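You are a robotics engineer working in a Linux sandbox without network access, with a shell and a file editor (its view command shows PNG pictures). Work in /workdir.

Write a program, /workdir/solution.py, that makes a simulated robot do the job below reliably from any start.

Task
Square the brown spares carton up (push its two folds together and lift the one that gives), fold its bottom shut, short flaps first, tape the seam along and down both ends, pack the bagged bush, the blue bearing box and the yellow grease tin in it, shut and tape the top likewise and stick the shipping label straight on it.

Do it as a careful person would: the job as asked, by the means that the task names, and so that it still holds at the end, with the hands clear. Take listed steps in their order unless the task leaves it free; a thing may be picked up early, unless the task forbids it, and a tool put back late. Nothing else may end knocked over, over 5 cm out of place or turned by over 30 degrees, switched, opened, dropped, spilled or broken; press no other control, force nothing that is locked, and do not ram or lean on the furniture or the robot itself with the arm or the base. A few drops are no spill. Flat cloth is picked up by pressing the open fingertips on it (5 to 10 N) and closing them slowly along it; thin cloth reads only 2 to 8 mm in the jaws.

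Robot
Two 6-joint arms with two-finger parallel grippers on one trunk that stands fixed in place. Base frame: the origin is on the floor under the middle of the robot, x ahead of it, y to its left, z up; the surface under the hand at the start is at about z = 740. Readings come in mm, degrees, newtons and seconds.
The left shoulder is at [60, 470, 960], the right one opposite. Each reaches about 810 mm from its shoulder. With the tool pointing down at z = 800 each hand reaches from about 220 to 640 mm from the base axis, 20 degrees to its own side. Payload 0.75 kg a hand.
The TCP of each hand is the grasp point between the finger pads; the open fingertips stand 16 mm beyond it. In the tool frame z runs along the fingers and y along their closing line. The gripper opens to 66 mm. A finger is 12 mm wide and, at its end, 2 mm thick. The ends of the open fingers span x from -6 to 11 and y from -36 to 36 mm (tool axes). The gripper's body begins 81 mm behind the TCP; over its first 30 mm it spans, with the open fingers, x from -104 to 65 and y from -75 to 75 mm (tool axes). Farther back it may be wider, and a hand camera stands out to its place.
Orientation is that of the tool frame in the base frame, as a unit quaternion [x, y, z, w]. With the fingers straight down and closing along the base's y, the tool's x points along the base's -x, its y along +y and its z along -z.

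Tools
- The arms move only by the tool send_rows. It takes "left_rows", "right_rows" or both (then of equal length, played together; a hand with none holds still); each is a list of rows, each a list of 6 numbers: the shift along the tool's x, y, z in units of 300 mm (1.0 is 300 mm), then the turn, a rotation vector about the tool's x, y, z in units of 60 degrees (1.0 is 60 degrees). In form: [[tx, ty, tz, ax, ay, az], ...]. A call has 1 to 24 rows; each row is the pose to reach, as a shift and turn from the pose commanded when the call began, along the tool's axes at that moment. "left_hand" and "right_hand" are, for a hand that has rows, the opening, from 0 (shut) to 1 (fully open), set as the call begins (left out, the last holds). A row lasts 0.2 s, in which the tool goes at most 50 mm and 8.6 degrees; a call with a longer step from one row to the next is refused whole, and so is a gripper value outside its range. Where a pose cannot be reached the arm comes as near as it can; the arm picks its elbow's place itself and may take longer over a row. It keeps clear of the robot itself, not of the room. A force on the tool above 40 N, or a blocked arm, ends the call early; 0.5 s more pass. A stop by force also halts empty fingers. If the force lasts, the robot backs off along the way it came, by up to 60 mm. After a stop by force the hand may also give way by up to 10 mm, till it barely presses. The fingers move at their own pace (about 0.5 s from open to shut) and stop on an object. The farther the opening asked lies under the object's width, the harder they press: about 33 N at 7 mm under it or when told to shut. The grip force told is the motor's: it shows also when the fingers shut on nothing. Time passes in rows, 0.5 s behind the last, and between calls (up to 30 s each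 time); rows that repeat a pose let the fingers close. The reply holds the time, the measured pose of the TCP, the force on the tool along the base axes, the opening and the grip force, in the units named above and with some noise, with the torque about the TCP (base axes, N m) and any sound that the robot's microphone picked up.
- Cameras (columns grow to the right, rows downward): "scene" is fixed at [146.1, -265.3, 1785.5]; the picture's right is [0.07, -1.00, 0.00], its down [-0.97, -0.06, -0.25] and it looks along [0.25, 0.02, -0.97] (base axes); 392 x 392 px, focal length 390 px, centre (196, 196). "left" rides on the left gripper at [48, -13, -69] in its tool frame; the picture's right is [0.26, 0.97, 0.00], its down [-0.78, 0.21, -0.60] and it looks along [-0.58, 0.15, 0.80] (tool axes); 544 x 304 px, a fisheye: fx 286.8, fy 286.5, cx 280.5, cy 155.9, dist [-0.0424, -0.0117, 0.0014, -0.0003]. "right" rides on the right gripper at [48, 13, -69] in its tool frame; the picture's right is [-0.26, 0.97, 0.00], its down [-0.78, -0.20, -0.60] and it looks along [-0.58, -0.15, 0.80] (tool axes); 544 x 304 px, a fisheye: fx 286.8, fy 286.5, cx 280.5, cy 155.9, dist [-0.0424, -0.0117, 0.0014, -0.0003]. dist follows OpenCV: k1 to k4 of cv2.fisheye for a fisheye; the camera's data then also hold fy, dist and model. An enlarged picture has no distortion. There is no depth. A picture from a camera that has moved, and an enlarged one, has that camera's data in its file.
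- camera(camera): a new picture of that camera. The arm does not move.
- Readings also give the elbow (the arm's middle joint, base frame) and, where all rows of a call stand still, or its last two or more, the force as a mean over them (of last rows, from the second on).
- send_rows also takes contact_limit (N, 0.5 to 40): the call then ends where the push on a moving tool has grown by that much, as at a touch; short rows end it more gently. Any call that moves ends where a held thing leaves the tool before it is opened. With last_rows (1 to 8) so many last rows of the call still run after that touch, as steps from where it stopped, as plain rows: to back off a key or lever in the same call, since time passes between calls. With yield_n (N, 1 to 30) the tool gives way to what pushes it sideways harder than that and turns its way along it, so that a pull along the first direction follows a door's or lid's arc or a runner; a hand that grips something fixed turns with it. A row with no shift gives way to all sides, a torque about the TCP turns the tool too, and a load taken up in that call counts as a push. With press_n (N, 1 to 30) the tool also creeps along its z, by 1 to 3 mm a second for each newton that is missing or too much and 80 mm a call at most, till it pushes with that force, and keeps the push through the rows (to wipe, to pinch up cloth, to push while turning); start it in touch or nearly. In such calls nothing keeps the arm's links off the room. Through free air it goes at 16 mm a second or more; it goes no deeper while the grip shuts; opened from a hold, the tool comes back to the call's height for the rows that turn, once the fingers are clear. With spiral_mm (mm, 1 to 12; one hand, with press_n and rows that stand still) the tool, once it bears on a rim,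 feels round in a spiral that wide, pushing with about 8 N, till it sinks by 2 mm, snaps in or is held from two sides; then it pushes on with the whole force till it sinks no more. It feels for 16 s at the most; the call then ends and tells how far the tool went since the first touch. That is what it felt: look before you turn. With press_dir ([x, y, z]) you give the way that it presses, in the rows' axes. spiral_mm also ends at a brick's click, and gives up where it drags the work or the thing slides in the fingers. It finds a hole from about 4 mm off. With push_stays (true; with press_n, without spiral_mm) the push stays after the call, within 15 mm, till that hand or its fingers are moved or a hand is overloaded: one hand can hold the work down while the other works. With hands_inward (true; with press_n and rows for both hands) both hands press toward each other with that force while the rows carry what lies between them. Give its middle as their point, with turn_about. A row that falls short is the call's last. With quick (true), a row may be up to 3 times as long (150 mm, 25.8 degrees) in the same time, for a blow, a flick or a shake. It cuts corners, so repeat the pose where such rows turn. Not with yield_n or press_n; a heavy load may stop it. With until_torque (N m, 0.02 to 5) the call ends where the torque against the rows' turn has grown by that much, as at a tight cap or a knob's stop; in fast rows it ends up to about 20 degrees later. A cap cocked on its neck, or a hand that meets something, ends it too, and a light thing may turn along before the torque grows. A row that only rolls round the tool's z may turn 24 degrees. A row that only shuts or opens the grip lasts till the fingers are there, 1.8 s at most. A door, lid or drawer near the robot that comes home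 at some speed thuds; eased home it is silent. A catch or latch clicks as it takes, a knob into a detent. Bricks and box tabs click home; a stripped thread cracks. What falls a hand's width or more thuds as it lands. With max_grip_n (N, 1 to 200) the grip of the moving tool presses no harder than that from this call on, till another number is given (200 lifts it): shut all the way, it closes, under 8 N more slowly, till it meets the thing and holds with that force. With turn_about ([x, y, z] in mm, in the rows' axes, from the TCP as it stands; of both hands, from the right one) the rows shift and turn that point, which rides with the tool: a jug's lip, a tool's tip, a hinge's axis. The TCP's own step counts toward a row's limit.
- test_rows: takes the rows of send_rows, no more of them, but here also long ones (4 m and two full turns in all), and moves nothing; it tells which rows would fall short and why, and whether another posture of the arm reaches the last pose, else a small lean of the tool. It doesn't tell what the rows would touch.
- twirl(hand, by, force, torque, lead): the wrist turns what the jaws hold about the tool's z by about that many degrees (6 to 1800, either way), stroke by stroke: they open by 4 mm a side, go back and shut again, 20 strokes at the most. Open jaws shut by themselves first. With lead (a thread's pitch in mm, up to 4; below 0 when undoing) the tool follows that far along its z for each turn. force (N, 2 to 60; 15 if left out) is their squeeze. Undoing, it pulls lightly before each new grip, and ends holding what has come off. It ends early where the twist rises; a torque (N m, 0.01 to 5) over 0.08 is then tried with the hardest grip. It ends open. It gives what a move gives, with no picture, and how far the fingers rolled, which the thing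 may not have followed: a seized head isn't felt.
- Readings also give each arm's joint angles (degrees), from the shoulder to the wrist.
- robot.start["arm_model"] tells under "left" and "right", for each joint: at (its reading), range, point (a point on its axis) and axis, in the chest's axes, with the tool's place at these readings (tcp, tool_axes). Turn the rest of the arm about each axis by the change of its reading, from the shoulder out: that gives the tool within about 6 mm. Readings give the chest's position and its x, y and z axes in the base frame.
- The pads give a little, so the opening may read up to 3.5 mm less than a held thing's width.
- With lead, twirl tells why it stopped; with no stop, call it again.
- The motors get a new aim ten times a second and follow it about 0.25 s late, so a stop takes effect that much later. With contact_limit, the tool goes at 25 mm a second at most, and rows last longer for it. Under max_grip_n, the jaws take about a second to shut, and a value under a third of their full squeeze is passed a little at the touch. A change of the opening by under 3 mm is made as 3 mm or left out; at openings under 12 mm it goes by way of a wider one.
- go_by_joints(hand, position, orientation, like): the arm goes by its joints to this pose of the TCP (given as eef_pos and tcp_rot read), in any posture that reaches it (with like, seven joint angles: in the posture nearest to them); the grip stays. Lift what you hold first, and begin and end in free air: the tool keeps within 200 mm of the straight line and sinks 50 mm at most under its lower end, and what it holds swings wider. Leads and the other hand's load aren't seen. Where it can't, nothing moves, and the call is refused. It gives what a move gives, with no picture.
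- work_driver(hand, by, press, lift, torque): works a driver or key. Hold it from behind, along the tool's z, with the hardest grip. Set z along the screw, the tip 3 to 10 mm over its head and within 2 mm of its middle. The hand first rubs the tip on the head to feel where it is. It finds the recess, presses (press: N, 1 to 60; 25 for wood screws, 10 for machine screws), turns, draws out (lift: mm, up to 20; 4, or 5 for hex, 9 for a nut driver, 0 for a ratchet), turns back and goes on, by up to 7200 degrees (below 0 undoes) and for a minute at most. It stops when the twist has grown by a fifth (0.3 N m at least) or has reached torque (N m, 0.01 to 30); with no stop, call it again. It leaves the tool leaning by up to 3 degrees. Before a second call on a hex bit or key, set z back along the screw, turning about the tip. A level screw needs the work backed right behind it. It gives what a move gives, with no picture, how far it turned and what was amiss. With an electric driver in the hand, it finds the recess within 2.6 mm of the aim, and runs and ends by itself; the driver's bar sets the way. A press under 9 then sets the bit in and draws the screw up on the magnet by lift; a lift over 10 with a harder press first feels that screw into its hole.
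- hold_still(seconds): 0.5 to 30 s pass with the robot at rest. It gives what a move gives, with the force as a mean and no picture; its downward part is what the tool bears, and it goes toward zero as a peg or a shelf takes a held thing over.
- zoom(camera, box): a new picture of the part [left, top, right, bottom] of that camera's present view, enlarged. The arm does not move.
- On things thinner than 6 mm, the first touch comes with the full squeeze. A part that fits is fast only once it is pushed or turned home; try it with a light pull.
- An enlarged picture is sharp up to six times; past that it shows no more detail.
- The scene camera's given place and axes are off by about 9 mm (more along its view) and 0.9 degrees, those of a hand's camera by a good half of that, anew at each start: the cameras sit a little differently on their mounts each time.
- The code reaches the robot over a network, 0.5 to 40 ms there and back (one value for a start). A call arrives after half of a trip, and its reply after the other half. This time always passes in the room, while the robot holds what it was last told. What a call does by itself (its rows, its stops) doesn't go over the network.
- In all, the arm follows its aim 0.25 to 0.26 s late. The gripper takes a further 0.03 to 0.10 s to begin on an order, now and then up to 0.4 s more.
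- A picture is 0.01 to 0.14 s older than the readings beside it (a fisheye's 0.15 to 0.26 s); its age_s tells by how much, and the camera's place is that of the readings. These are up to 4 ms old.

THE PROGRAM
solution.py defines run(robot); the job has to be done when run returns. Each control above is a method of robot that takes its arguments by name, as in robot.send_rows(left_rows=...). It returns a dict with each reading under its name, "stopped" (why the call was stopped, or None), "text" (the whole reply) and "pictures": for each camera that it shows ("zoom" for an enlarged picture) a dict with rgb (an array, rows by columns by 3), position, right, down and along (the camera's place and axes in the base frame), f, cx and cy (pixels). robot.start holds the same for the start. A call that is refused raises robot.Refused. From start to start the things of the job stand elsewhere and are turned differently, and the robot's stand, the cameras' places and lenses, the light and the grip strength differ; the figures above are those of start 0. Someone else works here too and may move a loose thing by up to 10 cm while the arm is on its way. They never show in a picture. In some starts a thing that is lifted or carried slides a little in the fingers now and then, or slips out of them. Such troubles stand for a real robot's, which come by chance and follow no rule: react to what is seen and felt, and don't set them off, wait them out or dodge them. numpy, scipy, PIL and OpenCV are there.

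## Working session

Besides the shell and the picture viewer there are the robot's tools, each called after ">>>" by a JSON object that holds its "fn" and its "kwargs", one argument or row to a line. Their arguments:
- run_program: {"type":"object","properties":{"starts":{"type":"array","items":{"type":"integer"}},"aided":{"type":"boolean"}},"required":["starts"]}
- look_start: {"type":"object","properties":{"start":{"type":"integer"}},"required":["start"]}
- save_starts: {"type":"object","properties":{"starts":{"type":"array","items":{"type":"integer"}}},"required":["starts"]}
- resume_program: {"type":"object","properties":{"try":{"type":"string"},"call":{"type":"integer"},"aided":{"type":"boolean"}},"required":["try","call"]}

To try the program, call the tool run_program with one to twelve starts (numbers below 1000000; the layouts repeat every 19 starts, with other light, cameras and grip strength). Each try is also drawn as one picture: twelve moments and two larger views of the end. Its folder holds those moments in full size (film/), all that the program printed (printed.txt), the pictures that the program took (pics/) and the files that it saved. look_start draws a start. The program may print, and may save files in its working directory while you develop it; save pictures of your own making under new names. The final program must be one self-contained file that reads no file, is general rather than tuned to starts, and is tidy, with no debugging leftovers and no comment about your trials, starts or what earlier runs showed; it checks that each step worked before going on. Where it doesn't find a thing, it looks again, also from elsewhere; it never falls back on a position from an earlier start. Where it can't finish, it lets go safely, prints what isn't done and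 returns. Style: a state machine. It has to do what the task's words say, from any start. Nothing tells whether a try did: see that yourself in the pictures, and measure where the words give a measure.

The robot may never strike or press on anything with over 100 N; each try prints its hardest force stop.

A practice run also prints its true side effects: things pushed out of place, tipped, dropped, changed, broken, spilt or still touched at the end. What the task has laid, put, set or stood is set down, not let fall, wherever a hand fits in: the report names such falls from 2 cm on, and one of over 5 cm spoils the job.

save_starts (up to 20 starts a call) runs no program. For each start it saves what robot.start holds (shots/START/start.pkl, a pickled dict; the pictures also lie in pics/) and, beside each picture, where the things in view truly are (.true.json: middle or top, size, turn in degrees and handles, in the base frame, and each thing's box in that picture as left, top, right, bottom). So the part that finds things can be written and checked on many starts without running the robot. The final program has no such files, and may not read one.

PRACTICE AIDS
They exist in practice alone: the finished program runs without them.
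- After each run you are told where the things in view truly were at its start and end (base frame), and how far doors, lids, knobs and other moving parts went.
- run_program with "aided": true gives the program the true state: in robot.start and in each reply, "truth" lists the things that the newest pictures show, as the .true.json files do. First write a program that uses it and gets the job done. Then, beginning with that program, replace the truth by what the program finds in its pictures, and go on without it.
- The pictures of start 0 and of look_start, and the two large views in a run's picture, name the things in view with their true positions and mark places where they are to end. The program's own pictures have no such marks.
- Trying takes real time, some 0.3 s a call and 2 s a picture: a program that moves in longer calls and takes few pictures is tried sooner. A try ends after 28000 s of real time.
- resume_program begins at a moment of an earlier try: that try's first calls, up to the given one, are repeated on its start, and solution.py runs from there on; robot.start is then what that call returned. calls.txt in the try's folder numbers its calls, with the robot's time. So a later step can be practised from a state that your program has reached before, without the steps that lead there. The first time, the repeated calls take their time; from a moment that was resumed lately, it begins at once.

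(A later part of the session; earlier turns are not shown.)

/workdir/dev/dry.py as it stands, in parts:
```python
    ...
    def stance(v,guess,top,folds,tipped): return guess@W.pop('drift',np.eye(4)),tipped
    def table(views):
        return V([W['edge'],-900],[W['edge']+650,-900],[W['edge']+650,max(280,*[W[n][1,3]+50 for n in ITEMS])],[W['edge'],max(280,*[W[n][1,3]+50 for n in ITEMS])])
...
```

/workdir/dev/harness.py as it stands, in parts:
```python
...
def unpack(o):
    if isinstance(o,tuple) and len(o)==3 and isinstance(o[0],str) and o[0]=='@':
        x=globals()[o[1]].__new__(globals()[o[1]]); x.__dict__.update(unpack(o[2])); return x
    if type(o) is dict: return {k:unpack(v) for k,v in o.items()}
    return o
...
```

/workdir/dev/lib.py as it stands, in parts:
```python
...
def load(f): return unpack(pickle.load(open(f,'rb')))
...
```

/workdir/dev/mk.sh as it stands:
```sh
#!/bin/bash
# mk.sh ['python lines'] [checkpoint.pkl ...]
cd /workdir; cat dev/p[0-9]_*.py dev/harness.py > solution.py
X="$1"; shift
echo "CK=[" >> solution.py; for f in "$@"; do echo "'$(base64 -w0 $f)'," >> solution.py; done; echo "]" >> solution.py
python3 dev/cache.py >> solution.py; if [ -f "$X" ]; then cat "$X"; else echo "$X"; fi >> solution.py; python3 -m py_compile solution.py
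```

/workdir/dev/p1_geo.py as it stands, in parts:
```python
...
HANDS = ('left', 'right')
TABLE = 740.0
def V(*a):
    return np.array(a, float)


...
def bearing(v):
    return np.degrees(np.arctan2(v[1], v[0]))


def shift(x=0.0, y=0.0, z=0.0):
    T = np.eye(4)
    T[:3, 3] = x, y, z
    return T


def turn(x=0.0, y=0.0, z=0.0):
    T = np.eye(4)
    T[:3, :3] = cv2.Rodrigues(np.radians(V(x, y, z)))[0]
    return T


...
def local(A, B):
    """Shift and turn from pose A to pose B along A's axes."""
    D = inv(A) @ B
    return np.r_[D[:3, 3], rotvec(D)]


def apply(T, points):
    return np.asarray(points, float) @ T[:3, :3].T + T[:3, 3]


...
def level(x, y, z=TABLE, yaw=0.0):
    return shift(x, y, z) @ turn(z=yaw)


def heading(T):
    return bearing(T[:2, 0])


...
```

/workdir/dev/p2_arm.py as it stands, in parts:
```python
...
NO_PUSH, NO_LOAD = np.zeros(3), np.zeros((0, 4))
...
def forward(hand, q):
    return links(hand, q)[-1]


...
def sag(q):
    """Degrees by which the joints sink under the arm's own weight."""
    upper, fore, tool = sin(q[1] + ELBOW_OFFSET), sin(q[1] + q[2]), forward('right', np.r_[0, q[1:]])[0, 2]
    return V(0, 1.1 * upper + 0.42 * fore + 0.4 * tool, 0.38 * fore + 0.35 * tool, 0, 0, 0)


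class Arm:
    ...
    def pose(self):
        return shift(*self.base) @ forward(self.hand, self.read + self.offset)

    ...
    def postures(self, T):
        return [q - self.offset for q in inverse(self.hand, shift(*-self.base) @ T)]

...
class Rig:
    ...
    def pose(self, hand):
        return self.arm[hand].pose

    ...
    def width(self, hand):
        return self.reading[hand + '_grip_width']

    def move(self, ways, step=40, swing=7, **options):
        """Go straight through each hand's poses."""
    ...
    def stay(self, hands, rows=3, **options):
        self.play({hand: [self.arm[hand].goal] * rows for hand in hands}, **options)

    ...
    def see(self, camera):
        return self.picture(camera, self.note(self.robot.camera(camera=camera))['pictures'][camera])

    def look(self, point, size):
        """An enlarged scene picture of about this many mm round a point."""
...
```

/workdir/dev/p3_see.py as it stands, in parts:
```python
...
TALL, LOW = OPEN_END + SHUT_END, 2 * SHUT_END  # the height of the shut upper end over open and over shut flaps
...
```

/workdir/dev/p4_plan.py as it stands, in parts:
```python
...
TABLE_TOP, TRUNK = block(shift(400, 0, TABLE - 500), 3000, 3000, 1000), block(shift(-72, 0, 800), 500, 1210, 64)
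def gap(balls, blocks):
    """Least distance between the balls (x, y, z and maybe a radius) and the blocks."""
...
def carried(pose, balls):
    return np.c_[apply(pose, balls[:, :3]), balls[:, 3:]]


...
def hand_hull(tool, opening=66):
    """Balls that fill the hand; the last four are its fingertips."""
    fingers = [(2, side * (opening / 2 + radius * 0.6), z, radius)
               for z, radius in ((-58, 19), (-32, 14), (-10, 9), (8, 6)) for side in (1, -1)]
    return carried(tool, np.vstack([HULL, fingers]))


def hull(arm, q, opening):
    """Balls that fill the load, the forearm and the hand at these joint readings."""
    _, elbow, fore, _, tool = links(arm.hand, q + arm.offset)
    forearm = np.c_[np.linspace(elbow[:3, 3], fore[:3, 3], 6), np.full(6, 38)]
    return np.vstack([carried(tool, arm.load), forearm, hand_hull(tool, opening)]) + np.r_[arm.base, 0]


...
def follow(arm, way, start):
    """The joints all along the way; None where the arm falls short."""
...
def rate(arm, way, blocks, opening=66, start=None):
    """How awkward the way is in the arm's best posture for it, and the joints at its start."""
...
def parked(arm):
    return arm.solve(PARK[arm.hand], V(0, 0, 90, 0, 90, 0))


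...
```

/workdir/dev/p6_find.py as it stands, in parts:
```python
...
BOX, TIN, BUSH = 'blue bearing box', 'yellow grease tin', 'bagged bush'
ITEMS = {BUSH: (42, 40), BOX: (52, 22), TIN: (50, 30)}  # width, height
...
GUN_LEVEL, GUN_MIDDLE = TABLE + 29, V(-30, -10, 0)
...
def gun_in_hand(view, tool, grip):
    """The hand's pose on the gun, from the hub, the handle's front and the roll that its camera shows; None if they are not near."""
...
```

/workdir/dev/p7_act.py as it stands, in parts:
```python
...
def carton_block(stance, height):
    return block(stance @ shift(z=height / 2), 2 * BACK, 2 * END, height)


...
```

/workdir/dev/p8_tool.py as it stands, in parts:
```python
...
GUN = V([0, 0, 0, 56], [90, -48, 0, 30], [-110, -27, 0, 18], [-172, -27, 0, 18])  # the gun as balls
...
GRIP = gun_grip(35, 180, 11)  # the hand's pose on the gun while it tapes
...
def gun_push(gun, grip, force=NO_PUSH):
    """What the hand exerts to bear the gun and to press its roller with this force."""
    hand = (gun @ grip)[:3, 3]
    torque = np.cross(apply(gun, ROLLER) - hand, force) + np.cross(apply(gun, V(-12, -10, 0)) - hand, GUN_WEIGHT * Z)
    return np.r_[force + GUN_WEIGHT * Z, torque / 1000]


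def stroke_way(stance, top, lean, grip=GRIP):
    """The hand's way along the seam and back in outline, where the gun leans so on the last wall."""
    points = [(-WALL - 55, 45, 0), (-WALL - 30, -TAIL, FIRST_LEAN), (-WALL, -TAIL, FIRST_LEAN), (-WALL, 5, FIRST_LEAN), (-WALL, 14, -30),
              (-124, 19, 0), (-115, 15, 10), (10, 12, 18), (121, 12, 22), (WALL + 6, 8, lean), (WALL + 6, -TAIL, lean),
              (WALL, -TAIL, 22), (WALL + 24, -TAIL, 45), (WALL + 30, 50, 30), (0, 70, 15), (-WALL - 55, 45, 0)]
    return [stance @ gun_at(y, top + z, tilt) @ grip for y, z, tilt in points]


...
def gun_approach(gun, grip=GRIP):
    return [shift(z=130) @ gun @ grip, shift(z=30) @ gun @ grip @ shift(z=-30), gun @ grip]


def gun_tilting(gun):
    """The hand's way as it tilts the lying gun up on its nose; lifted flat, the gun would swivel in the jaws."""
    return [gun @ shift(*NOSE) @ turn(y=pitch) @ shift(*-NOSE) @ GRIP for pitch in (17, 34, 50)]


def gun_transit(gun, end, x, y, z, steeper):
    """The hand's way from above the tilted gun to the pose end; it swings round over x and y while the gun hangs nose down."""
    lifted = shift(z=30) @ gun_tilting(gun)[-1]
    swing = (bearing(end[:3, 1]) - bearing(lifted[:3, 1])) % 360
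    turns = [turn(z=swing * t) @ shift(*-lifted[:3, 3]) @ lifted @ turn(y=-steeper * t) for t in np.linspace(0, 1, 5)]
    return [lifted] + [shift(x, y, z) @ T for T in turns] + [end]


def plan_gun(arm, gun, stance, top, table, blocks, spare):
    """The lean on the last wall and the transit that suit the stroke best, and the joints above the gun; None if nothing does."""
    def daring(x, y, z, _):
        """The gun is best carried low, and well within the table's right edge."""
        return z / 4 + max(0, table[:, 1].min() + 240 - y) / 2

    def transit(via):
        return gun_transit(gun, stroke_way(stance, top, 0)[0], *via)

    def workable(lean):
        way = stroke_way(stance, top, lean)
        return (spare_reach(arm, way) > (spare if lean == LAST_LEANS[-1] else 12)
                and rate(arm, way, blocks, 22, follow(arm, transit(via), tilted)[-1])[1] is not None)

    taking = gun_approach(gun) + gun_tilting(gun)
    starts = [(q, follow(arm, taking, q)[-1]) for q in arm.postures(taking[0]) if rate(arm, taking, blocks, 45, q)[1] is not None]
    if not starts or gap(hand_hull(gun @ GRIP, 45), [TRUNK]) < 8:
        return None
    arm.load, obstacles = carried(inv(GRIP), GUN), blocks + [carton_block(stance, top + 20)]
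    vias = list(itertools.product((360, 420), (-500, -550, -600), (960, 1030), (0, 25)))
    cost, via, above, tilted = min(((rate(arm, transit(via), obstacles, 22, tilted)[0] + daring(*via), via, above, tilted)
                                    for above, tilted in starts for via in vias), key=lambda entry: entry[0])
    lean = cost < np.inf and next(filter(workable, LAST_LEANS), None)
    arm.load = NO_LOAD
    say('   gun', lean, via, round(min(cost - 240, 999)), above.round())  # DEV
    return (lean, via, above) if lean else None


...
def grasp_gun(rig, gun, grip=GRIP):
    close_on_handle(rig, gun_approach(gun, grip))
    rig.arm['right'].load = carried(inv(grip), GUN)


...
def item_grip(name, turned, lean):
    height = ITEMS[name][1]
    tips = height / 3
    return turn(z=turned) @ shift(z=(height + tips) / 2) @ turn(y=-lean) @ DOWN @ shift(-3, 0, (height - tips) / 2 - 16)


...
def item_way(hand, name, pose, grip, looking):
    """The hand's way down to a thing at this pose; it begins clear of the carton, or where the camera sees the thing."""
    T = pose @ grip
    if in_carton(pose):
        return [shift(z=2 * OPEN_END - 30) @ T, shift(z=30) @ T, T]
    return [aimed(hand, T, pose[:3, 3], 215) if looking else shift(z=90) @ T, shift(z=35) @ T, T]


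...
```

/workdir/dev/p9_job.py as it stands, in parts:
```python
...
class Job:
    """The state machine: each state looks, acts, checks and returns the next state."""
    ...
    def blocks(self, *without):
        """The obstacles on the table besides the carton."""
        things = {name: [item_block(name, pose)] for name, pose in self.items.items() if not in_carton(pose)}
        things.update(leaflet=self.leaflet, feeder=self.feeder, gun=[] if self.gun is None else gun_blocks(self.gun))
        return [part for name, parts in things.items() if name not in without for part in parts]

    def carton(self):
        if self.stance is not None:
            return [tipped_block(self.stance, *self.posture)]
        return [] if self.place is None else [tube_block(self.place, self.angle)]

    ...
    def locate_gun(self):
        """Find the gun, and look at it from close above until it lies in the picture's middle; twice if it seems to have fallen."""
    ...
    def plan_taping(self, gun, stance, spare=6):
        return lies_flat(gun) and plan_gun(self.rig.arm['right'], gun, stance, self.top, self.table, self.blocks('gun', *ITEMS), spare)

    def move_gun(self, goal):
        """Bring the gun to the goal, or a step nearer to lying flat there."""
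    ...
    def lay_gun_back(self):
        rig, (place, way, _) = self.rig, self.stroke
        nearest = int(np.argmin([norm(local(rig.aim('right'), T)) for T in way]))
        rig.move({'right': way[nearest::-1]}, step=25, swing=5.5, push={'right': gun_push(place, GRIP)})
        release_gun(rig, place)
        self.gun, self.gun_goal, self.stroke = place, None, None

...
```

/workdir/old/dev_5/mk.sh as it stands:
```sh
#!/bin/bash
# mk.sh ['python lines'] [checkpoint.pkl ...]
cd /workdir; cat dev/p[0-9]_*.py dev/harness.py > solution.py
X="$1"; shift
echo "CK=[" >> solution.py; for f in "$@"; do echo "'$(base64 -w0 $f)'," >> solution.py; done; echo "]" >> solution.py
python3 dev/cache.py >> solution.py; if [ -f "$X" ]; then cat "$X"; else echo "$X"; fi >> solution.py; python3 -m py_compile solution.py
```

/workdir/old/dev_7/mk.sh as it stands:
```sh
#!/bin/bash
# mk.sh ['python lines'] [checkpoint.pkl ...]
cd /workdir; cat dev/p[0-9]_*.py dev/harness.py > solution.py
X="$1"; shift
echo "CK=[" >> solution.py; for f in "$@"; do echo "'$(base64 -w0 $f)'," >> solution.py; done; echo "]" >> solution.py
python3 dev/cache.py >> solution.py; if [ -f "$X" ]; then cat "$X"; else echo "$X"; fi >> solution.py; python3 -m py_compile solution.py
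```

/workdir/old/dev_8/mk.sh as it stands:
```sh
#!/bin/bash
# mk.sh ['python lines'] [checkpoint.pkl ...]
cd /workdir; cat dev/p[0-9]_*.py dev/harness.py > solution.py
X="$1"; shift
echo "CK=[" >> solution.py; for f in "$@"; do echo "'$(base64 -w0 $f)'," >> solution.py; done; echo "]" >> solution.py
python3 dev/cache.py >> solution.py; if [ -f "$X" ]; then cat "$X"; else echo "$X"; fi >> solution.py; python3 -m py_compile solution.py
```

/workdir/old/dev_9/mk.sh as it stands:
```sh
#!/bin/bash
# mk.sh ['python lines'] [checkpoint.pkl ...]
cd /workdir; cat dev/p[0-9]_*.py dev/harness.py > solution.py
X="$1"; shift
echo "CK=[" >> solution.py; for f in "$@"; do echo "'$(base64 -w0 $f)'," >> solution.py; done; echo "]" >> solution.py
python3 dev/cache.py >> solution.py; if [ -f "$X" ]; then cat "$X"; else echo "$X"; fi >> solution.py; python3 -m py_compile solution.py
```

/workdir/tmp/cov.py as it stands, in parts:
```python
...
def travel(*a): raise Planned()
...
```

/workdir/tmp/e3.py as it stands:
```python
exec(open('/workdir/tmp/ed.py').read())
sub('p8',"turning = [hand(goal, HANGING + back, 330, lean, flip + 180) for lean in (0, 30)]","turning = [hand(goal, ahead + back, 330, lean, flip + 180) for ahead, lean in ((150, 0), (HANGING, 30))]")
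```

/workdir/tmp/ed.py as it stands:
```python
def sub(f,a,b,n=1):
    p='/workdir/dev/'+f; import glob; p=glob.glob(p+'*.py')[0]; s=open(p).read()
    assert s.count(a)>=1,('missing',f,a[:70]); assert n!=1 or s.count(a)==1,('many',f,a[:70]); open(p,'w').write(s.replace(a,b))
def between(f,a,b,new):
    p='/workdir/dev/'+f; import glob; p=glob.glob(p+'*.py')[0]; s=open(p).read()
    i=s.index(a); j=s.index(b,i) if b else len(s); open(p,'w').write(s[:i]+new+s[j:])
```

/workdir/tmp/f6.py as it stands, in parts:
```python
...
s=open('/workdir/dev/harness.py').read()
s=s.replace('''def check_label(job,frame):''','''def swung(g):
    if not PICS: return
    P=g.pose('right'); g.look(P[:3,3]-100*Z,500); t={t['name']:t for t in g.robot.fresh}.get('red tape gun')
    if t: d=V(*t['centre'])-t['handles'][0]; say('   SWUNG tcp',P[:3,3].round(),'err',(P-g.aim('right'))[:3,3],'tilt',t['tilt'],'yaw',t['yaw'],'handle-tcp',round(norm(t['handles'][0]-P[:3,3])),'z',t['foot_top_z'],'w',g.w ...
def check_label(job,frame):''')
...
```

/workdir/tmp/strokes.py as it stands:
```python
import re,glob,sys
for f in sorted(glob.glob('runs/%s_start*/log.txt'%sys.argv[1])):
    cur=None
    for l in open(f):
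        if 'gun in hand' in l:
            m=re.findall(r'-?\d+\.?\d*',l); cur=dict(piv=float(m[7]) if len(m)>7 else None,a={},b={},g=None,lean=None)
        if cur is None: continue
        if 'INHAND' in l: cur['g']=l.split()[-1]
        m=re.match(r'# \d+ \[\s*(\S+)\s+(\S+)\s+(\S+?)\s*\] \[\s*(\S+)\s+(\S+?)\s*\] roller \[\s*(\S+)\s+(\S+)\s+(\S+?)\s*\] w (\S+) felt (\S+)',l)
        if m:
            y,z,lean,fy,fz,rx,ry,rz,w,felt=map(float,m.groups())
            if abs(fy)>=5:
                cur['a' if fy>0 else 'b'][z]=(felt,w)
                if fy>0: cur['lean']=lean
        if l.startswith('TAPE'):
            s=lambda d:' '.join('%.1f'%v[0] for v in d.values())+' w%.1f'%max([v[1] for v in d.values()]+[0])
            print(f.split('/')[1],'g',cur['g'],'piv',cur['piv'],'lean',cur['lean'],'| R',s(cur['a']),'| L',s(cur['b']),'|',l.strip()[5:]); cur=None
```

```bash
cd /workdir; cut -c1-700 runs/095_start31/log.txt | head -40
```

```text
== trial #0 t 0
every row is in reach ['stopped', 'text', 'every row is in reach', 'truth', 'pictures']
every row is in reach ['stopped', 'text', 'every row is in reach', 'truth', 'pictures']
every row is in reach ['stopped', 'text', 'every row is in reach', 'truth', 'pictures']
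180 45 ['250:111/62 21', '244:107/56 21', '238:103/50 21', '232:99/44 21', '226:94/38 21', '220:88/32 21', '214:82/26 21', '208:76/20 21', '202:70/14 21', '196:64/8 21']
180 30 ['250:86/63 21', '244:83/57 21', '238:81/51 21', '232:78/45 21', '226:75/39 21', '220:69/33 21', '214:63/27 21', '208:57/21 21', '202:52/15 21', '196:46/9 21']
210 30 ['250:66/45 21', '244:60/39 21', '238:54/33 21', '232:49/27 21', '226:43/21 21', '220:38/15 21', '214:33/10 21', '208:28/4 161', '202:23/0 243', '196:19/-5 165']
240 45 ['250:36/32 21', '244:30/26 21', '238:25/20 21', '232:19/15 21', '226:13/9 21', '220:8/3 241', '214:3/-2 244', '208:-2/-8 165', '202:-8/-14 165', '196:-12/-20 165']
360 -45 ['250:77/63 21', '244:72/57 21', '238:66/51 21', '232:60/45 21', '226:54/39 21', '220:49/33 21', '214:43/27 21', '208:37/22 21', '202:32/16 21', '196:26/10 21']
360 -30 ['250:56/64 21', '244:50/59 21', '238:45/53 21', '232:39/47 21', '226:34/41 21', '220:28/35 21', '214:23/29 21', '208:19/23 21', '202:14/17 21', '196:10/11 21']
330 -30 ['250:56/47 21', '244:50/41 21', '238:45/35 21', '232:39/29 21', '226:34/23 21', '220:28/17 21', '214:23/11 21', '208:19/6 21', '202:14/2 243', '196:10/-4 165']
270 30 ['250:6/9 241', '244:4/3 241', '238:4/-3 241', '232:4/-9 244', '226:4/-15 244', '220:3/-21 245', '214:1/-27 165', '208:-0/-31 165', '202:-1/-31 165', '196:-2/-37 165']
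270 30 ['250:6/9 241', '244:4/3 241', '238:4/-3 241', '232:4/-9 244', '226:4/-15 244', '220:3/-21 245', '214:1/-27 165', '208:-0/-31 165', '202:-1/-31 165', '196:-2/-37 165']
END t 38 calls 104 ['square the carton', 'shut and tape its bottom', 'pack the bagged bush', 'pack the blue bearing box', 'pack the yellow grease tin', 'shut and tape its top', 'stick the label on'] {}
```

```bash
cd /workdir; dev/mk.sh 'CACHE=False'; cat > tmp/t5.py <<'EOF'
exec(open('/workdir/dev/lib.py').read())
job=unpack(pickle.load(open('/workdir/runs/094_start31/ck_404_pack.pkl','rb'))[1])
src=job.items[BUSH]; print(src[:3,3], job.stance[:3,3], heading(job.stance))
for hand in HANDS:
  arm=job.rig.arm[hand]; print(hand,arm.base,arm.offset)
  for lean in (0,15,30,45):
    for turned in range(0,360,30):
        grip=item_grip(BUSH,turned,lean); way=item_way(hand,BUSH,src,grip,True)
        c,q=rate(arm,way,job.blocks(BUSH)+job.carton(),66)
        if q is not None:
            qq=follow(arm,way,q)[-1]; H=hull(arm,qq,66)
            sent=qq-sag(qq); N=hand_hull(forward(hand,sent),66)
            print(lean,turned,round(c),'trunk',round(gap(H,[TRUNK])),'nominal',round(gap(N,[TRUNK])),'others',round(gap(H,job.blocks(BUSH))),round(gap(H,job.carton())))
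EOF
python3 tmp/t5.py; grep -n -B12 -A3 "41\.\|41 N" runs/094_start26/log.txt | grep -n -B10 -A3 "STOP" | cut -c1-200 | tail -20
```

```text
[217.7  60.5 740. ] [ 322.3 -218.3  740. ] 20.037390514453975
left [-0.5  3.2 -2.1] [-0.9 -0.1 -0.3  4.1 -0.8 -0.7]
15 210 75 trunk 11 nominal 13 others 5 101
30 210 74 trunk 13 nominal 13 others 6 105
45 210 78 trunk 12 nominal 9 others 5 109
right [-0.1 -2.2 -0.3] [-2.2 -0.1 -0.   4.6  1.2 -2.3]
76-255-#321 turned r p [ 457 -309  848] e [-0.1 -1.9 -0.6] F [ 4 -9  1] w 50.0 q [-1 44 88 57 91 23]
77-256-== pack #324 t 558
78-257-   STANCE [ 387.1 -185.4] 29.9 share 0.95 400 
79-258-   stance err [ 6.7 -5.  -0.1]
80-259-   TRUTH  carton@[ 454 -141  792] y-60.0 t90 pe gun@[ 451 -566  769] y10.0 t0
81-260-   ITEM bagged [320.  38.] err [ 2.6 -5.2] 0 z [740.0, 780.0] tilt 0
82-261-   ITEM blue b [336. 126.] err [ 2.9 -3.1] -1 z [740.0, 762.0] tilt 0
83-262:   ITEM yellow [447. 141.] err [ 3. -5.] 0 z [740.0, 770.0] tilt 0
84-263:CARRY right bagged bush 55 [ 77.  30.  94. -32.  41.  67.] [  35.   20.   74.   25.  101. -124.]
85-264:CARRY right bagged bush 55 [ 77.  30.  94. -32.  41.  67.] [  35.   20.   74.   25.  101. -124.]
86:265:  STOP #332 stopped (right hand): the force on the tool passed its limit at 41 N (the readings are from after the stop); the commanded pose is now the measured one
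87-266:TROUBLE pack stopped (right hand): the force on the tool passed its limit at 41 N (the readings are from after the stop); the commanded pose is now the measured one | order:254 < jump:336 < tra
88-267-== check_packed #335 t 575
89-268-CHOSE right look_from.make [120.    0.1   0.1  -1. ] 6 [36. 15. 75. 11. 99.  2.]
```

```bash
cd /workdir; sed -n 263,285p runs/094_start26/log.txt | cut -c1-330; sed -n 326,336p runs/094_start26/calls.txt; cat > tmp/t5.py <<'EOF'
exec(open('/workdir/dev/lib.py').read())
for f in ('ck_324_pack','ck_335_check_packed'):
    job=unpack(pickle.load(open('/workdir/runs/094_start26/%s.pkl'%f,'rb'))[1]); print(job.rig.arm['right'].read)
EOF
python3 tmp/t5.py; grep -c "passed its limit" runs/09[0-4]*/log.txt | grep -v ":0"
```

```text
CARRY right bagged bush 55 [ 77.  30.  94. -32.  41.  67.] [  35.   20.   74.   25.  101. -124.]
CARRY right bagged bush 55 [ 77.  30.  94. -32.  41.  67.] [  35.   20.   74.   25.  101. -124.]
  STOP #332 stopped (right hand): the force on the tool passed its limit at 41 N (the readings are from after the stop); the commanded pose is now the measured one
TROUBLE pack stopped (right hand): the force on the tool passed its limit at 41 N (the readings are from after the stop); the commanded pose is now the measured one | order:254 < jump:336 < travel:731 < close_in:2177 < carry:2189 < pack:2461
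== check_packed #335 t 575
CHOSE right look_from.make [120.    0.1   0.1  -1. ] 6 [36. 15. 75. 11. 99.  2.]
   PACKED bagged bush False
== pack #338 t 579
   STANCE [385.5 -79.6] 23.8 share 0.89 400 
   stance err [ -2.6 -27.5  -0.2]
   TRUTH  carton@[456 -18 792] y-66.0 t90 pe gun@[ 451 -566  769] y10.0 t0
ASTRAY [54.7 90.1  0.   0.   0.  -7.2] 0
CHOSE turn (26, (22, 0, 0), array([ 56.,  18., 133., -20., -38.,   5.])) (17, (-15.0, 30, 30, 1), array([ 9., 33., 96., 64., 77., 32.]))
#346 squeeze l p [334  47 823] e [5.4 0.6 2. ] F [-7 15  1] w 0.0 q [ 57  34 126 -17 -46   2]
#346 squeeze r p [ 440 -213  816] e [-1.5 -3.2 -4.2] F [  8 -13  -2] w 49.9 q [12 42 98 69 71 23]
#347 turned l p [321 -65 845] e [6.5 1.2 3.8] F [-8 16  0] w 0.0 q [ 68  39 105  -2 -30  -5]
#347 turned r p [ 456 -310  839] e [-0.6 -3.3 -0.7] F [  5 -12   0] w 49.9 q [ 0 42 91 55 86 22]
== pack #350 t 604
   STANCE [ 385.8 -187.7] 31.4 share 0.98 400 
   stance err [-6.  -2.9 -0.6]
   TRUTH  carton@[ 463 -136  792] y-58.0 t90 pe gun@[ 451 -566  769] y10.0 t0
   ITEM bagged [309.  70.] err [ 2.8 -3.6] 0 z [740.0, 780.0] tilt 0
   ITEM blue b [336. 126.] err [ 3.  -3.3] -1 z [740.0, 762.0] tilt 0
326 562.8 s go_by_joints
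327 562.8 s zoom
328 563.2 s zoom
329 563.5 s zoom
330 563.8 s zoom
331 567.6 s go_by_joints
332 568.8 s go_by_joints
333 570.5 s send_rows
334 574.1 s go_by_joints
335 575.4 s send_rows
336 578.2 s go_by_joints
[-2.9 40.4 84.6 55.3 97.  27.9]
[-66.1 -16.1 108.9   0.8  88.5 -69.1]
runs/091_start31/log.txt:2
runs/091_start34/log.txt:8
runs/092_start34/log.txt:8
runs/094_start26/log.txt:2
```

```bash
cd /workdir; cat > tmp/t5.py <<'EOF'
exec(open('/workdir/dev/lib.py').read())
job=unpack(pickle.load(open('/workdir/runs/094_start26/ck_324_pack.pkl','rb'))[1]); g=job.rig; arm=g.arm['right']
job.stance=level(387.1,-185.4,TABLE,29.9); print(job.posture)
for h in HANDS: a=g.arm[h]; a.goal=a.read=parked(a)
route=[]; g.jump=lambda h,p: route.append(p)
travel(g,'right',V(77,30,94,-32,41,67),job.blocks()+job.carton())
here=arm.goal
for p in route:
    print('to',p.round())
    for t in np.linspace(0,1,11):
        q=here+(p-here)*t; H=hull(arm,q,g.width('right')); print('  ',forward('right',q)[:3,3].round(),round(gap(H,job.carton())))
    here=p
EOF
python3 tmp/t5.py; ls runs/094_start26/film | head -20; grep -n "def tipped_block" -A14 dev/p*.py | cut -c1-200; grep -n "def carton_block" -A5 dev/p*.py | cut -c1-200
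```

```text
(109.0, array([0., 0., 0., 0.]), 0)
to [ 77.  15.  94. -32.  41.  67.]
   [ 172. -717. 1051.] 418
   [ 237. -710. 1044.] 375
   [ 306. -683. 1037.] 325
   [ 371. -636. 1030.] 270
   [ 427. -568. 1024.] 212
   [ 466. -480. 1017.] 156
   [ 482. -378. 1011.] 89
   [ 471. -267. 1005.] 56
   [ 427. -156.  998.] 52
   [351. -55. 990.] 46
   [246.  26. 983.] 102
to [ 77.  30.  94. -32.  41.  67.]
   [246.  26. 983.] 102
   [246.  27. 969.] 96
   [246.  27. 955.] 90
   [246.  26. 941.] 81
   [246.  26. 928.] 73
   [245.  25. 914.] 65
   [245.  23. 900.] 59
   [245.  22. 887.] 53
   [244.  20. 873.] 49
   [244.  17. 859.] 46
   [243.  14. 846.] 45
00_0s.png
01_33s.png
02_77s.png
03_119s.png
04_184s.png
05_286s.png
06_400s.png
07_495s.png
08_613s.png
09_849s.png
10_1051s.png
11_1203s.png
dev/p7_act.py:237:def tipped_block(stance, *posture):
dev/p7_act.py-238-    low, high = carton_box(*posture)
dev/p7_act.py-239-    return block(stance @ shift(*(low + high) / 2 - low[2] * Z), *high - low)
dev/p7_act.py-240-
dev/p7_act.py-241-
dev/p7_act.py-242-def open_carton(stance, height):
dev/p7_act.py-243-    """The walls with their upright flaps, as obstacles."""
dev/p7_act.py-244-    middle = stance @ shift(z=height / 2)
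dev/p7_act.py-245-    return [block(middle @ shift(*side * V(x, y)), *size, height) for side in (1, -1)
dev/p7_act.py-246-            for x, y, size in (((WIDTH + CARD) / 2, 0, (CARD, LENGTH)), (0, (LENGTH + CARD) / 2, (WIDTH, CARD)))]
dev/p7_act.py-247-
dev/p7_act.py-248-
dev/p7_act.py-249-def work_room(stance):
dev/p7_act.py-250-    """Balls that fill the room which the work at the standing carton takes on the table."""
dev/p7_act.py-251-    return np.pad(grid(stance @ shift(z=20), 2 * BACK + 30, 2 * END + 110, 20).reshape(-1, 3), ((0, 0), (0, 1)))
dev/p7_act.py:227:def carton_block(stance, height):
dev/p7_act.py-228-    return block(stance @ shift(z=height / 2), 2 * BACK, 2 * END, height)
dev/p7_act.py-229-
dev/p7_act.py-230-
dev/p7_act.py-231-def carton_box(top, folds, tipped):
dev/p7_act.py-232-    """The lowest and the highest corner of the carton, from its walls' middle."""
```

```bash
cd /workdir; cat tmp/stroke.sh; tmp/stroke.sh 094_start26 1 | cut -c1-150 | head -40; python3 tmp/strokes.py 094 | cut -c1-220
```

```text
#!/bin/bash
# stroke.sh RUN n : n-th stroke's log
awk -v n=$2 '/gun in hand/{k++} k==n{print} k==n&&/^TAPE/{exit}' runs/$1/log.txt | grep -E "^#|gun in hand|INHAND|TROUBLE|TAPE|STOP|stance err" | sed -e 's/  */ /g' -e 's/\[ /[/g' -e 's/ \]/]/g' -e 's/roller //' | cut -c1-${3:-120}
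 gun in hand: [-0.5 1.4 5.3] [-0.5 -1.7 2.2 0.4 -0.8 1.4]
 INHAND mid [2.4 -0.8 -3.5] handle [1.5 -1.1 -4.5] roller~ [3.8 -0.5 -2.1] w 21.8 32.8
# 252 [-165.7 -57. -50.] [0. 0.] [0.4 -167.4 -56.7] w 21.8 felt -0.3 L [2. 97. 205.]
# 253 [-141.7 -57. -50.] [0. 0.] [-0.5 -141.8 -56.5] w 21.8 felt -0.7 L [2. 97. 205.]
# 254 [-135.7 -57. -50.] [5. 0.] [-1.1 -132. -57.2] w 21.8 felt 3.6 L [2. 97. 205.]
# 255 [-135.7 -57. -50.] [7.1 0.] [-1.2 -131.8 -56.3] w 21.8 felt 4.7 L [2. 97. 205.]
# 256 [-135.7 -57. -50.] [7.9 0.] [-1.1 -131.5 -55.6] w 21.8 felt 6.7 L [2. 97. 205.]
# 257 [-135.7 -40. -50.] [7.9 0.] [-1.5 -131. -40.6] w 21.9 felt 5.2 L [2. 97. 205.]
# 258 [-135.7 -20. -50.] [7.9 0.] [-1.3 -130.4 -19.9] w 21.9 felt 5.4 L [2. 97. 205.]
# 259 [-135.7 -4. -50.] [7.9 0.] [-0.4 -130.4 -4.1] w 21.9 felt 4.5 L [2. 97. 205.]
# 260 [-135.7 -4. -50.] [9. 0.] [-1.1 -128. -1.8] w 21.9 felt 4.7 L [2. 97. 205.]
# 261 [-135.7 -4. -50.] [9.8 0.] [-1.1 -128. -1.] w 21.9 felt 4.7 L [2. 97. 207.]
# 262 [-135.7 -4. -50.] [10.6 0.] [-1.1 -126.2 1.1] w 21.9 felt 5.3 L [2. 97. 207.]
# 265 [-104. 19. 10.] [0. 0.] [4.1 -103.4 23.2] w 21.8 felt 0.0 L [1. 97. 205.]
# 266 [-104. 14. 10.] [1. -9.] [-3.5 -100.2 10.9] w 21.8 felt 0.2 L [1. 97. 205.]
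# 267 [-75. 10.9 14.] [0. -9.] [-2.4 -79.9 11.] w 21.8 felt 1.5 L [1. 97. 205.]
# 268 [-30. 11. 17.] [0. -9.] [-1. -33.9 10.5] w 21.8 felt 1.8 L [1. 97. 205.]
# 269 [10. 10.5 18.] [0. -9.] [-0.6 5.2 10.7] w 21.8 felt -2.3 L [1. 97. 205.]
# 274 [50. 10. 20.] [0. -9.] [-0.1 44.6 10.3] w 21.8 felt -2.3 L [65. 95. 205.]
# 275 [90. 10.3 22.] [0. -9.] [0.4 85.6 10.6] w 21.8 felt -2.4 L [65. 95. 205.]
# 276 [129. 10.6 22.] [0. -9.] [-1.1 124.1 9.7] w 21.8 felt -2.3 L [65. 95. 205.]
# 277 [129. 14. 26.] [0. 0.] [-0.3 130.1 16.1] w 21.8 felt 0.1 L [65. 95. 205.]
# 279 [143.7 -17. 71.] [0. 0.] [-0.8 142.8 -13.4] w 21.8 felt -0.3 L [66. 96. 205.]
# 280 [135.7 -17. 71.] [-5. 0.] [-1.1 141.3 -20.3] w 21.9 felt 6.1 L [65. 96. 205.]
# 281 [135.7 -31. 71.] [-5. 0.] [-1.6 140.3 -29.4] w 21.9 felt 4.0 L [66. 96. 205.]
# 282 [135.7 -31. 71.] [-6.6 0.] [-2. 139.3 -30.6] w 22.0 felt 5.5 L [66. 96. 205.]
# 283 [135.7 -45. 71.] [-6.6 0.] [-2.3 138.6 -38.3] w 22.1 felt 4.5 L [66. 96. 205.]
# 284 [135.7 -45. 71.] [-7.7 0.] [-2.2 138.5 -42.1] w 22.1 felt 5.8 L [66. 96. 205.]
# 285 [135.7 -57. 71.] [-7.7 0.] [-2.9 137.7 -50.7] w 22.2 felt 5.2 L [66. 96. 205.]
# 287 [153.4 -52. 22.] [-3. 0.] [0.8 144.7 -48.5] w 22.2 felt 0.3 L [66. 96. 205.]
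# 288 [171.4 -52. 45.] [0. 0.] [0.1 172. -49.6] w 22.2 felt -0.2 L [66. 96. 206.]
# 289 [177.4 50. 30.] [0. 0.] [-0.3 178.5 49.7] w 22.2 felt -0.2 L [66. 96. 206.]
# 290 [-190.7 45. 0.] [0. 0.] [1.3 -191.8 46.9] w 22.0 felt 0.1 L [66. 96. 206.]
#298 down r p [417 -592 761] e [1.3 0.6 2.7] F [-2 0 -1] w 21.8 q [-30 26 135 113 25 29]
 stance err [-4.4 -9. -0.7]
TAPE [100. 100. 100.]
094_start1 g 24.6 piv 7.2 lean -50.0 | R 5.1 5.0 4.8 4.2 w22.8 | L 4.0 3.9 4.0 3.0 w22.8 | [100. 100. 100.]
094_start1 g 25.0 piv 6.9 lean -50.0 | R 5.3 5.5 5.6 4.9 w23.4 | L 3.6 3.2 2.9 3.1 w22.8 | [100.   0. 100.]
094_start1 g 24.3 piv 6.1 lean -50.0 | R 5.5 6.2 5.2 4.9 w23.1 | L 3.4 3.2 3.3 3.7 w23.4 | [100. 100. 100.]
094_start135 g 28.6 piv 7.4 lean -50.0 | R 6.0 6.0 5.4 5.5 w21.9 | L 3.8 0.0 w22.7 | [6.8 0.  0. ]
094_start135 g 27.7 piv 4.1 lean -50.0 | R 5.2 5.2 5.6 5.9 w22.4 | L 3.8 3.6 3.9 4.3 w23.2 | [100. 100. 100.]
094_start135 g 28.0 piv 7.1 lean -50.0 | R 5.2 6.4 6.0 5.9 w22.4 | L 4.0 4.0 4.5 3.0 w23.2 | [100.  100.    9.1]
094_start135 g 27.6 piv 0.9 lean -50.0 | R 5.0 5.8 5.5 5.1 w22.4 | L 3.6 3.1 3.6 3.9 w23.0 | [100. 100. 100.]
094_start26 g 32.8 piv -0.8 lean -50.0 | R 6.7 5.2 5.4 5.3 w21.9 | L 6.1 5.5 5.8 5.2 w22.2 | [100. 100. 100.]
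094_start26 g 33.1 piv -1.4 lean -50.0 | R 6.2 6.6 6.6 -2.3 w21.9 | L  w0.0 | [  8.5   0.  100. ]
094_start26 g 33.3 piv -0.8 lean -50.0 | R 6.4 5.6 6.8 6.8 w21.9 | L 5.1 5.0 5.0 5.2 w22.1 | [100. 100. 100.]
094_start29 g 31.5 piv -1.6 lean -50.0 | R 5.0 5.1 5.2 6.1 w21.8 | L  w0.0 | [3.4 0.  0. ]
094_start29 g 32.0 piv -2.1 lean -50.0 | R 5.6 7.1 7.5 7.5 w22.1 | L 5.0 5.1 5.5 5.2 w22.2 | [100. 100. 100.]
094_start29 g 32.3 piv -2.0 lean -50.0 | R 5.3 5.5 5.4 -2.4 w21.8 | L  w0.0 | [ 10.2   0.  100. ]
094_start29 g 31.6 piv -1.1 lean -50.0 | R 6.5 7.1 7.1 -1.3 w22.1 | L  w0.0 | [ 10.2   0.  100. ]
094_start29 g 31.8 piv -2.2 lean -50.0 | R 6.7 6.6 6.9 -1.4 w22.1 | L  w0.0 | [ 10.2   0.  100. ]
094_start31 g 32.9 piv -1.4 lean -50.0 | R 5.0 5.0 5.4 5.0 w21.8 | L 5.4 4.9 5.2 4.3 w21.8 | [100. 100. 100.]
094_start34 g 22.1 piv 9.7 lean -50.0 | R 5.0 5.4 4.6 4.4 w23.2 | L 3.1 3.2 4.2 4.0 w23.2 | [100. 100. 100.]
094_start34 g 21.3 piv 12.7 lean -50.0 | R 4.5 7.0 4.7 5.3 w23.2 | L 2.8 3.4 4.3 2.9 w23.2 | [100.    0.    9.1]
094_start34 g 21.5 piv 10.4 lean -50.0 | R 5.5 5.0 5.0 3.7 w22.7 | L 2.7 2.0 3.2 5.2 w23.2 | [100.    0.   18.2]
094_start34 g 21.9 piv 12.5 lean -50.0 | R 5.2 5.4 3.5 3.3 w23.0 | L 3.1 2.5 3.1 3.8 w23.2 | [100.  100.   27.3]
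094_start37 g 23.9 piv 0.0 lean -50.0 | R 5.2 5.7 6.2 6.2 w22.4 | L 4.5 4.4 4.3 4.3 w22.7 | [100. 100. 100.]
094_start37 g 24.3 piv -0.1 lean -50.0 | R 5.8 5.9 6.6 2.4 w22.4 | L 4.2 3.6 3.9 3.7 w22.7 | [100.  100.   90.9]
094_start8 g 19.5 piv 0.6 lean -50.0 | R 5.2 5.0 5.0 4.1 w22.8 | L 4.0 3.6 4.1 3.4 w22.8 | [100. 100. 100.]
094_start8 g 20.0 piv 2.3 lean -50.0 | R 4.9 5.4 5.6 -1.8 w22.4 | L  w0.0 | [  8.5   0.  100. ]
094_start8 g 20.3 piv 2.2 lean -50.0 | R 5.1 5.8 6.3 6.1 w22.8 | L 2.8 2.8 3.5 3.1 w22.8 | [100. 100. 100.]
```

```bash
cd /workdir; grep -h VARIANT runs/09[23]_start*/log.txt | cut -c1-120; grep -h "   gun [0-9]" runs/094_start34/log.txt | head -4; grep -h -A1 "gun in hand" runs/094_start{34,1}/log.txt | cut -c1-130 | grep -v "^--"; grep -n "def gun_in_hand" -B2 -A40 dev/p6_find.py
```

```text
VARIANT 0 shut -0  10  13  13  13  13  12  13 24.8
VARIANT 0 shut 0  11  13  13  13  12  13  12 25.3
VARIANT 0 shut -0  9  13  12  13  13  13  13 20.1
VARIANT 35 shut -0  1  1  4  5  5  5  5  5  5 19.8
VARIANT 50 shut -0  1  3  3  3  2  3  3  3  3 19.8
VARIANT 0 shut 0  7  11  12  12  13  13  13 19.9
VARIANT 35 shut -0  2  2  4  8  13  13  13  13  13 20.0
VARIANT 50 shut 0  1  3  3  3  3  3  3  3  3 19.8
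   gun 63 (420, -500, 1030, 0) 74 [-36.  -4. 139.  52.  31.  93.]
   gun 67 (360, -500, 1030, 0) 79 [-35.  -3. 138.  52.  30.  94.]
   gun 67 (360, -500, 1030, 0) 79 [-35.  -3. 138.  52.  30.  94.]
   gun 71 (360, -550, 960, 0) 77 [-35.  -3. 138.  52.  30.  95.]
   gun in hand: roller [ -0.4   0.2 -27.8] [-0.7  0.   1.1  0.8  9.7  0.6]
   INHAND mid [2.5 4.3 1.4] handle [ 1.8  3.6 -0.8] roller~ [3.5 5.5 4.8] w 21.9 22.1
   gun in hand: roller [ -4.7  -0.1 -36.5] [ 1.5  0.8  3.2  0.2 12.7 -0.2]
   INHAND mid [2.3 3.6 0.3] handle [ 2.5  1.6 -5.1] roller~ [1.9 6.6 8.5] w 21.9 21.3
   gun in hand: roller [ -1.4  -0.8 -31.2] [ 0.3 -0.1  0.5  0.6 10.4  0.1]
   INHAND mid [ 1.7  3.6 -0. ] handle [ 1.7  2.5 -1.1] roller~ [1.7 5.2 1.5] w 21.9 21.5
   gun in hand: roller [ -3.3  -0.6 -37.3] [ 1.   0.   1.4  0.3 12.5 -0. ]
   INHAND mid [1.9 3.9 0.9] handle [ 1.7  2.5 -2.2] roller~ [2.1 6.  5.7] w 21.9 21.9
   gun in hand: roller [  0.4  -0.2 -20.2] [-1.1  0.   1.1  0.7  7.2  0.4]
   INHAND mid [ 2.   0.2 -0.9] handle [ 1.7 -0.2 -3. ] roller~ [2.3 0.8 2.2] w 22.0 24.6
   gun in hand: roller [  1.1  -0.4 -19.5] [-1.2 -1.9  0.7  0.6  6.9  1. ]
   INHAND mid [ 1.7  2.2 -2.1] handle [ 1.2  2.5 -2.1] roller~ [ 2.6  1.8 -2.2] w 22.0 25.0
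   gun in hand: roller [  2.1  -0.2 -17.2] [-2.3  0.1  0.1  0.6  6.1  0.2]
   INHAND mid [ 1.  -0.  -1.3] handle [ 0.9 -0.8 -2.5] roller~ [1.  1.1 0.4] w 22.0 24.3
152-
153-
154:def gun_in_hand(view, tool, grip):
155-    """The hand's pose on the gun, from the hub, the handle's front and the roll that its camera shows; None if they are not near."""
156-    outlines = ((view.outline(['red'], most=3000), GUN_HUB, 100), (view.outline(['red'], ['tape', 'card'], 3000), GUN_BAR, 40),
157-                (view.outline(['tape', 'card'], ['mat', 'pale'], 3000), GUN_ROLL, 100))
158-    parts = [(rays[np.abs(view.misses(rays, tool @ inv(grip), shape)) < 45][:most], shape) for rays, shape, most in outlines]
159-    if sum(len(rays) for rays, _ in parts) < 60:
160-        return None
161-    change, _, share = robust_fit(lambda v: np.concatenate([view.misses(rays, tool @ small(v) @ inv(grip), shape) for rays, shape in parts]),
162-                                  (4, 2.5, 3, 0.5, 5, 0.5), 30)
163-    return grip @ inv(small(change)) if share > 0.25 else None
164-
165-
166-def find_label(view, frame, length, width, slack=6):
167-    """The label, where it lies in the xy plane of the frame; its size may seem off by the slack."""
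168-    for step in (3, 1):
169-        points = grid(np.eye(4), length, width, step)
170-        white = ndimage.binary_fill_holes(grown(view.at(apply(frame, points), 'white') > 0.4, 3))
171-        parts = [part for part in patches(opened(white, 24 // step))
172-                 if np.abs(np.sort(rectangle(points[part])[1])[::-1] - 2 * step - LABEL).max() < slack + 3 * step]
173-        if not parts:
174-            return None
175-        middle, size, yaw = rectangle(points[parts[0]])
176-        if step == 1:  # the line between its long edges tells its turn best
177-            spine = V(*(row[on][[0, -1]].mean(0) for row, on in zip(points, parts[0]) if on.any()))[18:-18]
178-            middle[1], yaw = spine[:, 1].mean(), bearing([1, np.polyfit(spine[:, 0], spine[:, 1], 1)[0]])
179-        frame, length, width = frame @ level(*middle, 0, wrap(yaw + 90 * (size[0] < size[1]), 180)), 170, 120
180-    return frame
181-
182-
183-def find_tube(view, place, angles):
184-    """x, y, yaw and corner angle of the carton that lies near this place; None if it is not seen."""
185-    rays, fits = view.card_outline(), []
186-    for angle in angles:
187-        guess = V(*place[:3], angle)
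188-        change, _, share = robust_fit(lambda v: view.misses(rays, lying(*guess + v), panels(angle + v[3])), (25, 25, 6, 15), 30)
189-        fits.append((share, guess + change))
190-    share, found = max(fits, key=lambda fit: fit[0])
191-    return found if share > 0.55 and len(rays) > 100 else None
192-
193-
194-def extents(top, folds, tipped):
```

```bash
cd /workdir; cat > tmp/t6.py <<'EOF'
exec(open('/workdir/dev/lib.py').read())
import glob, multiprocessing as mp
say=lambda *a:None
def transit(gun,end,x,y,z,p0,p1,lift=30):
    lifted = shift(z=lift) @ gun_tilting(gun)[-1]
    swing = (bearing(end[:3, 1]) - bearing(lifted[:3, 1])) % 360
    turns = [turn(z=swing * t) @ shift(*-lifted[:3, 3]) @ lifted @ turn(y=-(p0+(p1-p0)*t)) for t in np.linspace(0, 1, 5)]
    return [lifted] + [shift(x, y, z) @ T for T in turns] + [end]
def one(f):
    job=unpack(pickle.load(open(f,'rb'))[1]); arm=job.rig.arm['right']; gun=job.gun; stance=job.stance
    blocks=job.blocks('gun',*ITEMS); arm.load=NO_LOAD
    taking = gun_approach(gun) + gun_tilting(gun)
    starts = [(q, follow(arm, taking, q)[-1]) for q in arm.postures(taking[0]) if rate(arm, taking, blocks, 45, q)[1] is not None]
    if not starts: return f,'none'
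    arm.load, obstacles = carried(inv(GRIP), GUN), blocks + [carton_block(stance, job.top + 20)]
    out=[]
    for p in ((0,0),(0,25),(15,25),(25,25),(25,40)):
        best=min((rate(arm,transit(gun,stroke_way(stance,job.top,0)[0],x,y,z,*p),obstacles,22,t)[0]+z/4-240+max(0, job.table[:, 1].min() + 240 - y) / 2,x,y,z) for _,t in starts for x,y,z in itertools.product((360,420),(-500,-550,-600),(960,1030)))
        out.append('%4.0f'%min(best[0],999))
    return f[14:36],gun[:2,3].round(),round(heading(gun)),*out
fs=[]
for r in sorted(glob.glob('/workdir/runs/09[014]_start*')):
    c=sorted(glob.glob(r+'/ck_*_take_gun.pkl'))
    fs+=c[:1]
with mp.Pool(4) as p:
    for o in p.map(one,fs): print(*o)
EOF
nproc; time python3 tmp/t6.py
```

```text
2
091_start130/ck_218_ta [ 484. -594.] 31   33   54   69   80  117
091_start135/ck_236_ta [ 426. -621.] 9   31   55   67   83  121
091_start26/ck_184_tak [ 483. -554.] 10   35   62   73   87  120
091_start29/ck_258_tak [ 530. -651.] 10   45   56   70   83  121
/workdir/runs/091_start30/ck_175_take_gun.pkl none
091_start34/ck_284_tak [ 448. -559.] 9   73  100  109  117  158
091_start37/ck_210_tak [ 425. -585.] 9   92  120  129  137  174
094_start1/ck_191_take [ 470. -627.] 8   31   56   67   85  107
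094_start135/ck_226_ta [ 426. -621.] 8   31   56   68   83  121
094_start26/ck_233_tak [ 483. -554.] 9   38   61   72   94  101
094_start29/ck_242_tak [ 529. -650.] 9   45   57   70   83  122
094_start31/ck_258_tak [ 422. -682.] 10  103  121  112  116  162
094_start34/ck_211_tak [ 447. -560.] 9   77  103  113  121  161
094_start37/ck_210_tak [ 423. -586.] 10   86  113  123  131  169
094_start8/ck_222_take [ 477. -651.] 24   33   56   69   84  120
real	0m8.397s
user	0m15.592s
sys	0m0.146s
```

```bash
cd /workdir; cat > tmp/e1.py <<'EOF'
exec(open('/workdir/tmp/ed.py').read())
sub('p8','''    turns = [turn(z=swing * t) @ shift(*-lifted[:3, 3]) @ lifted @ turn(y=-steeper * t) for t in np.linspace(0, 1, 5)]''',
'''    turns = [turn(z=swing * t) @ shift(*-lifted[:3, 3]) @ lifted @ turn(y=-steeper) for t in np.linspace(0, 1, 5)]''')
sub('p8','''    def daring(x, y, z, _):
        """The gun is best carried low, and well within the table's right edge."""
        return z / 4 + max(0, table[:, 1].min() + 240 - y) / 2''','''    def daring(x, y, z, steeper):
        """The gun is best carried low, steeply hanging and well within the table's right edge."""
        return z / 4 + 4 * (25 - steeper) + max(0, table[:, 1].min() + 240 - y) / 2''')
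sub('p8','(960, 1030), (0, 25)))','(960, 1030), (0, 12, 25)))')
EOF
python3 tmp/e1.py; cat > tmp/x5.py <<'EOF'
def sw(g,tag):
    G=g.pose('right')@inv(GRIP); v=g.look(G[:3,3],400)
    for t in g.robot.fresh:
        if 'gun' in t['name']:
            a=apply(inv(G),V(*t['centre']))-V(-38,-10,0); b=apply(inv(G),V(*t['handles'][0]))-V(-131.4,-27,0)
            return '%s %.0f'%(tag,np.degrees(np.arctan2(b[2]-a[2],93.4)))
    return tag+' ?'
def trial(job):
    g=job.rig; arm=g.arm['right']; stance=level(365,-185,TABLE,30)
    if not job.plan_taping(job.gun,stance):
        job.move_gun(level(450,-560,GUN_LEVEL,10))
    for steeper in (25,0,25,12,25,25):
        job.locate_gun(); gun=job.gun
        lean,via,above=job.plan_taping(gun,stance,-30)
        travel(g,'right',above,job.blocks()+job.carton())
        grasp_gun(g,gun); out=[sw(g,'shut')]
        way=gun_transit(gun,stroke_way(stance,TALL,lean)[0],*via[:3],steeper); tilting=gun_tilting(gun)
        g.move({'right': tilting}, step=12, swing=4, push={'right': gun_push(tilting[-1] @ inv(GRIP), GRIP)}); out.append(sw(g,'tilt'))
        if len(out)%2 and 0: pass
        g.move({'right': way}, step=25, swing=5.5, push={'right': gun_push(way[-1] @ inv(GRIP), GRIP)}); out.append(sw(g,'end'))
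        g.stay(['right'],1); H=gun_in_hand(g.see('right'),g.pose('right'),GRIP); out.append(local(GRIP,H))
        say('VARIANT',steeper,via,*out,g.reading['right_grasp_force'])
        job.stroke=(gun,way,lean); job.lay_gun_back()
Job.make_room=trial
EOF
dev/mk.sh tmp/x5.py
```

```text
(no output)
```

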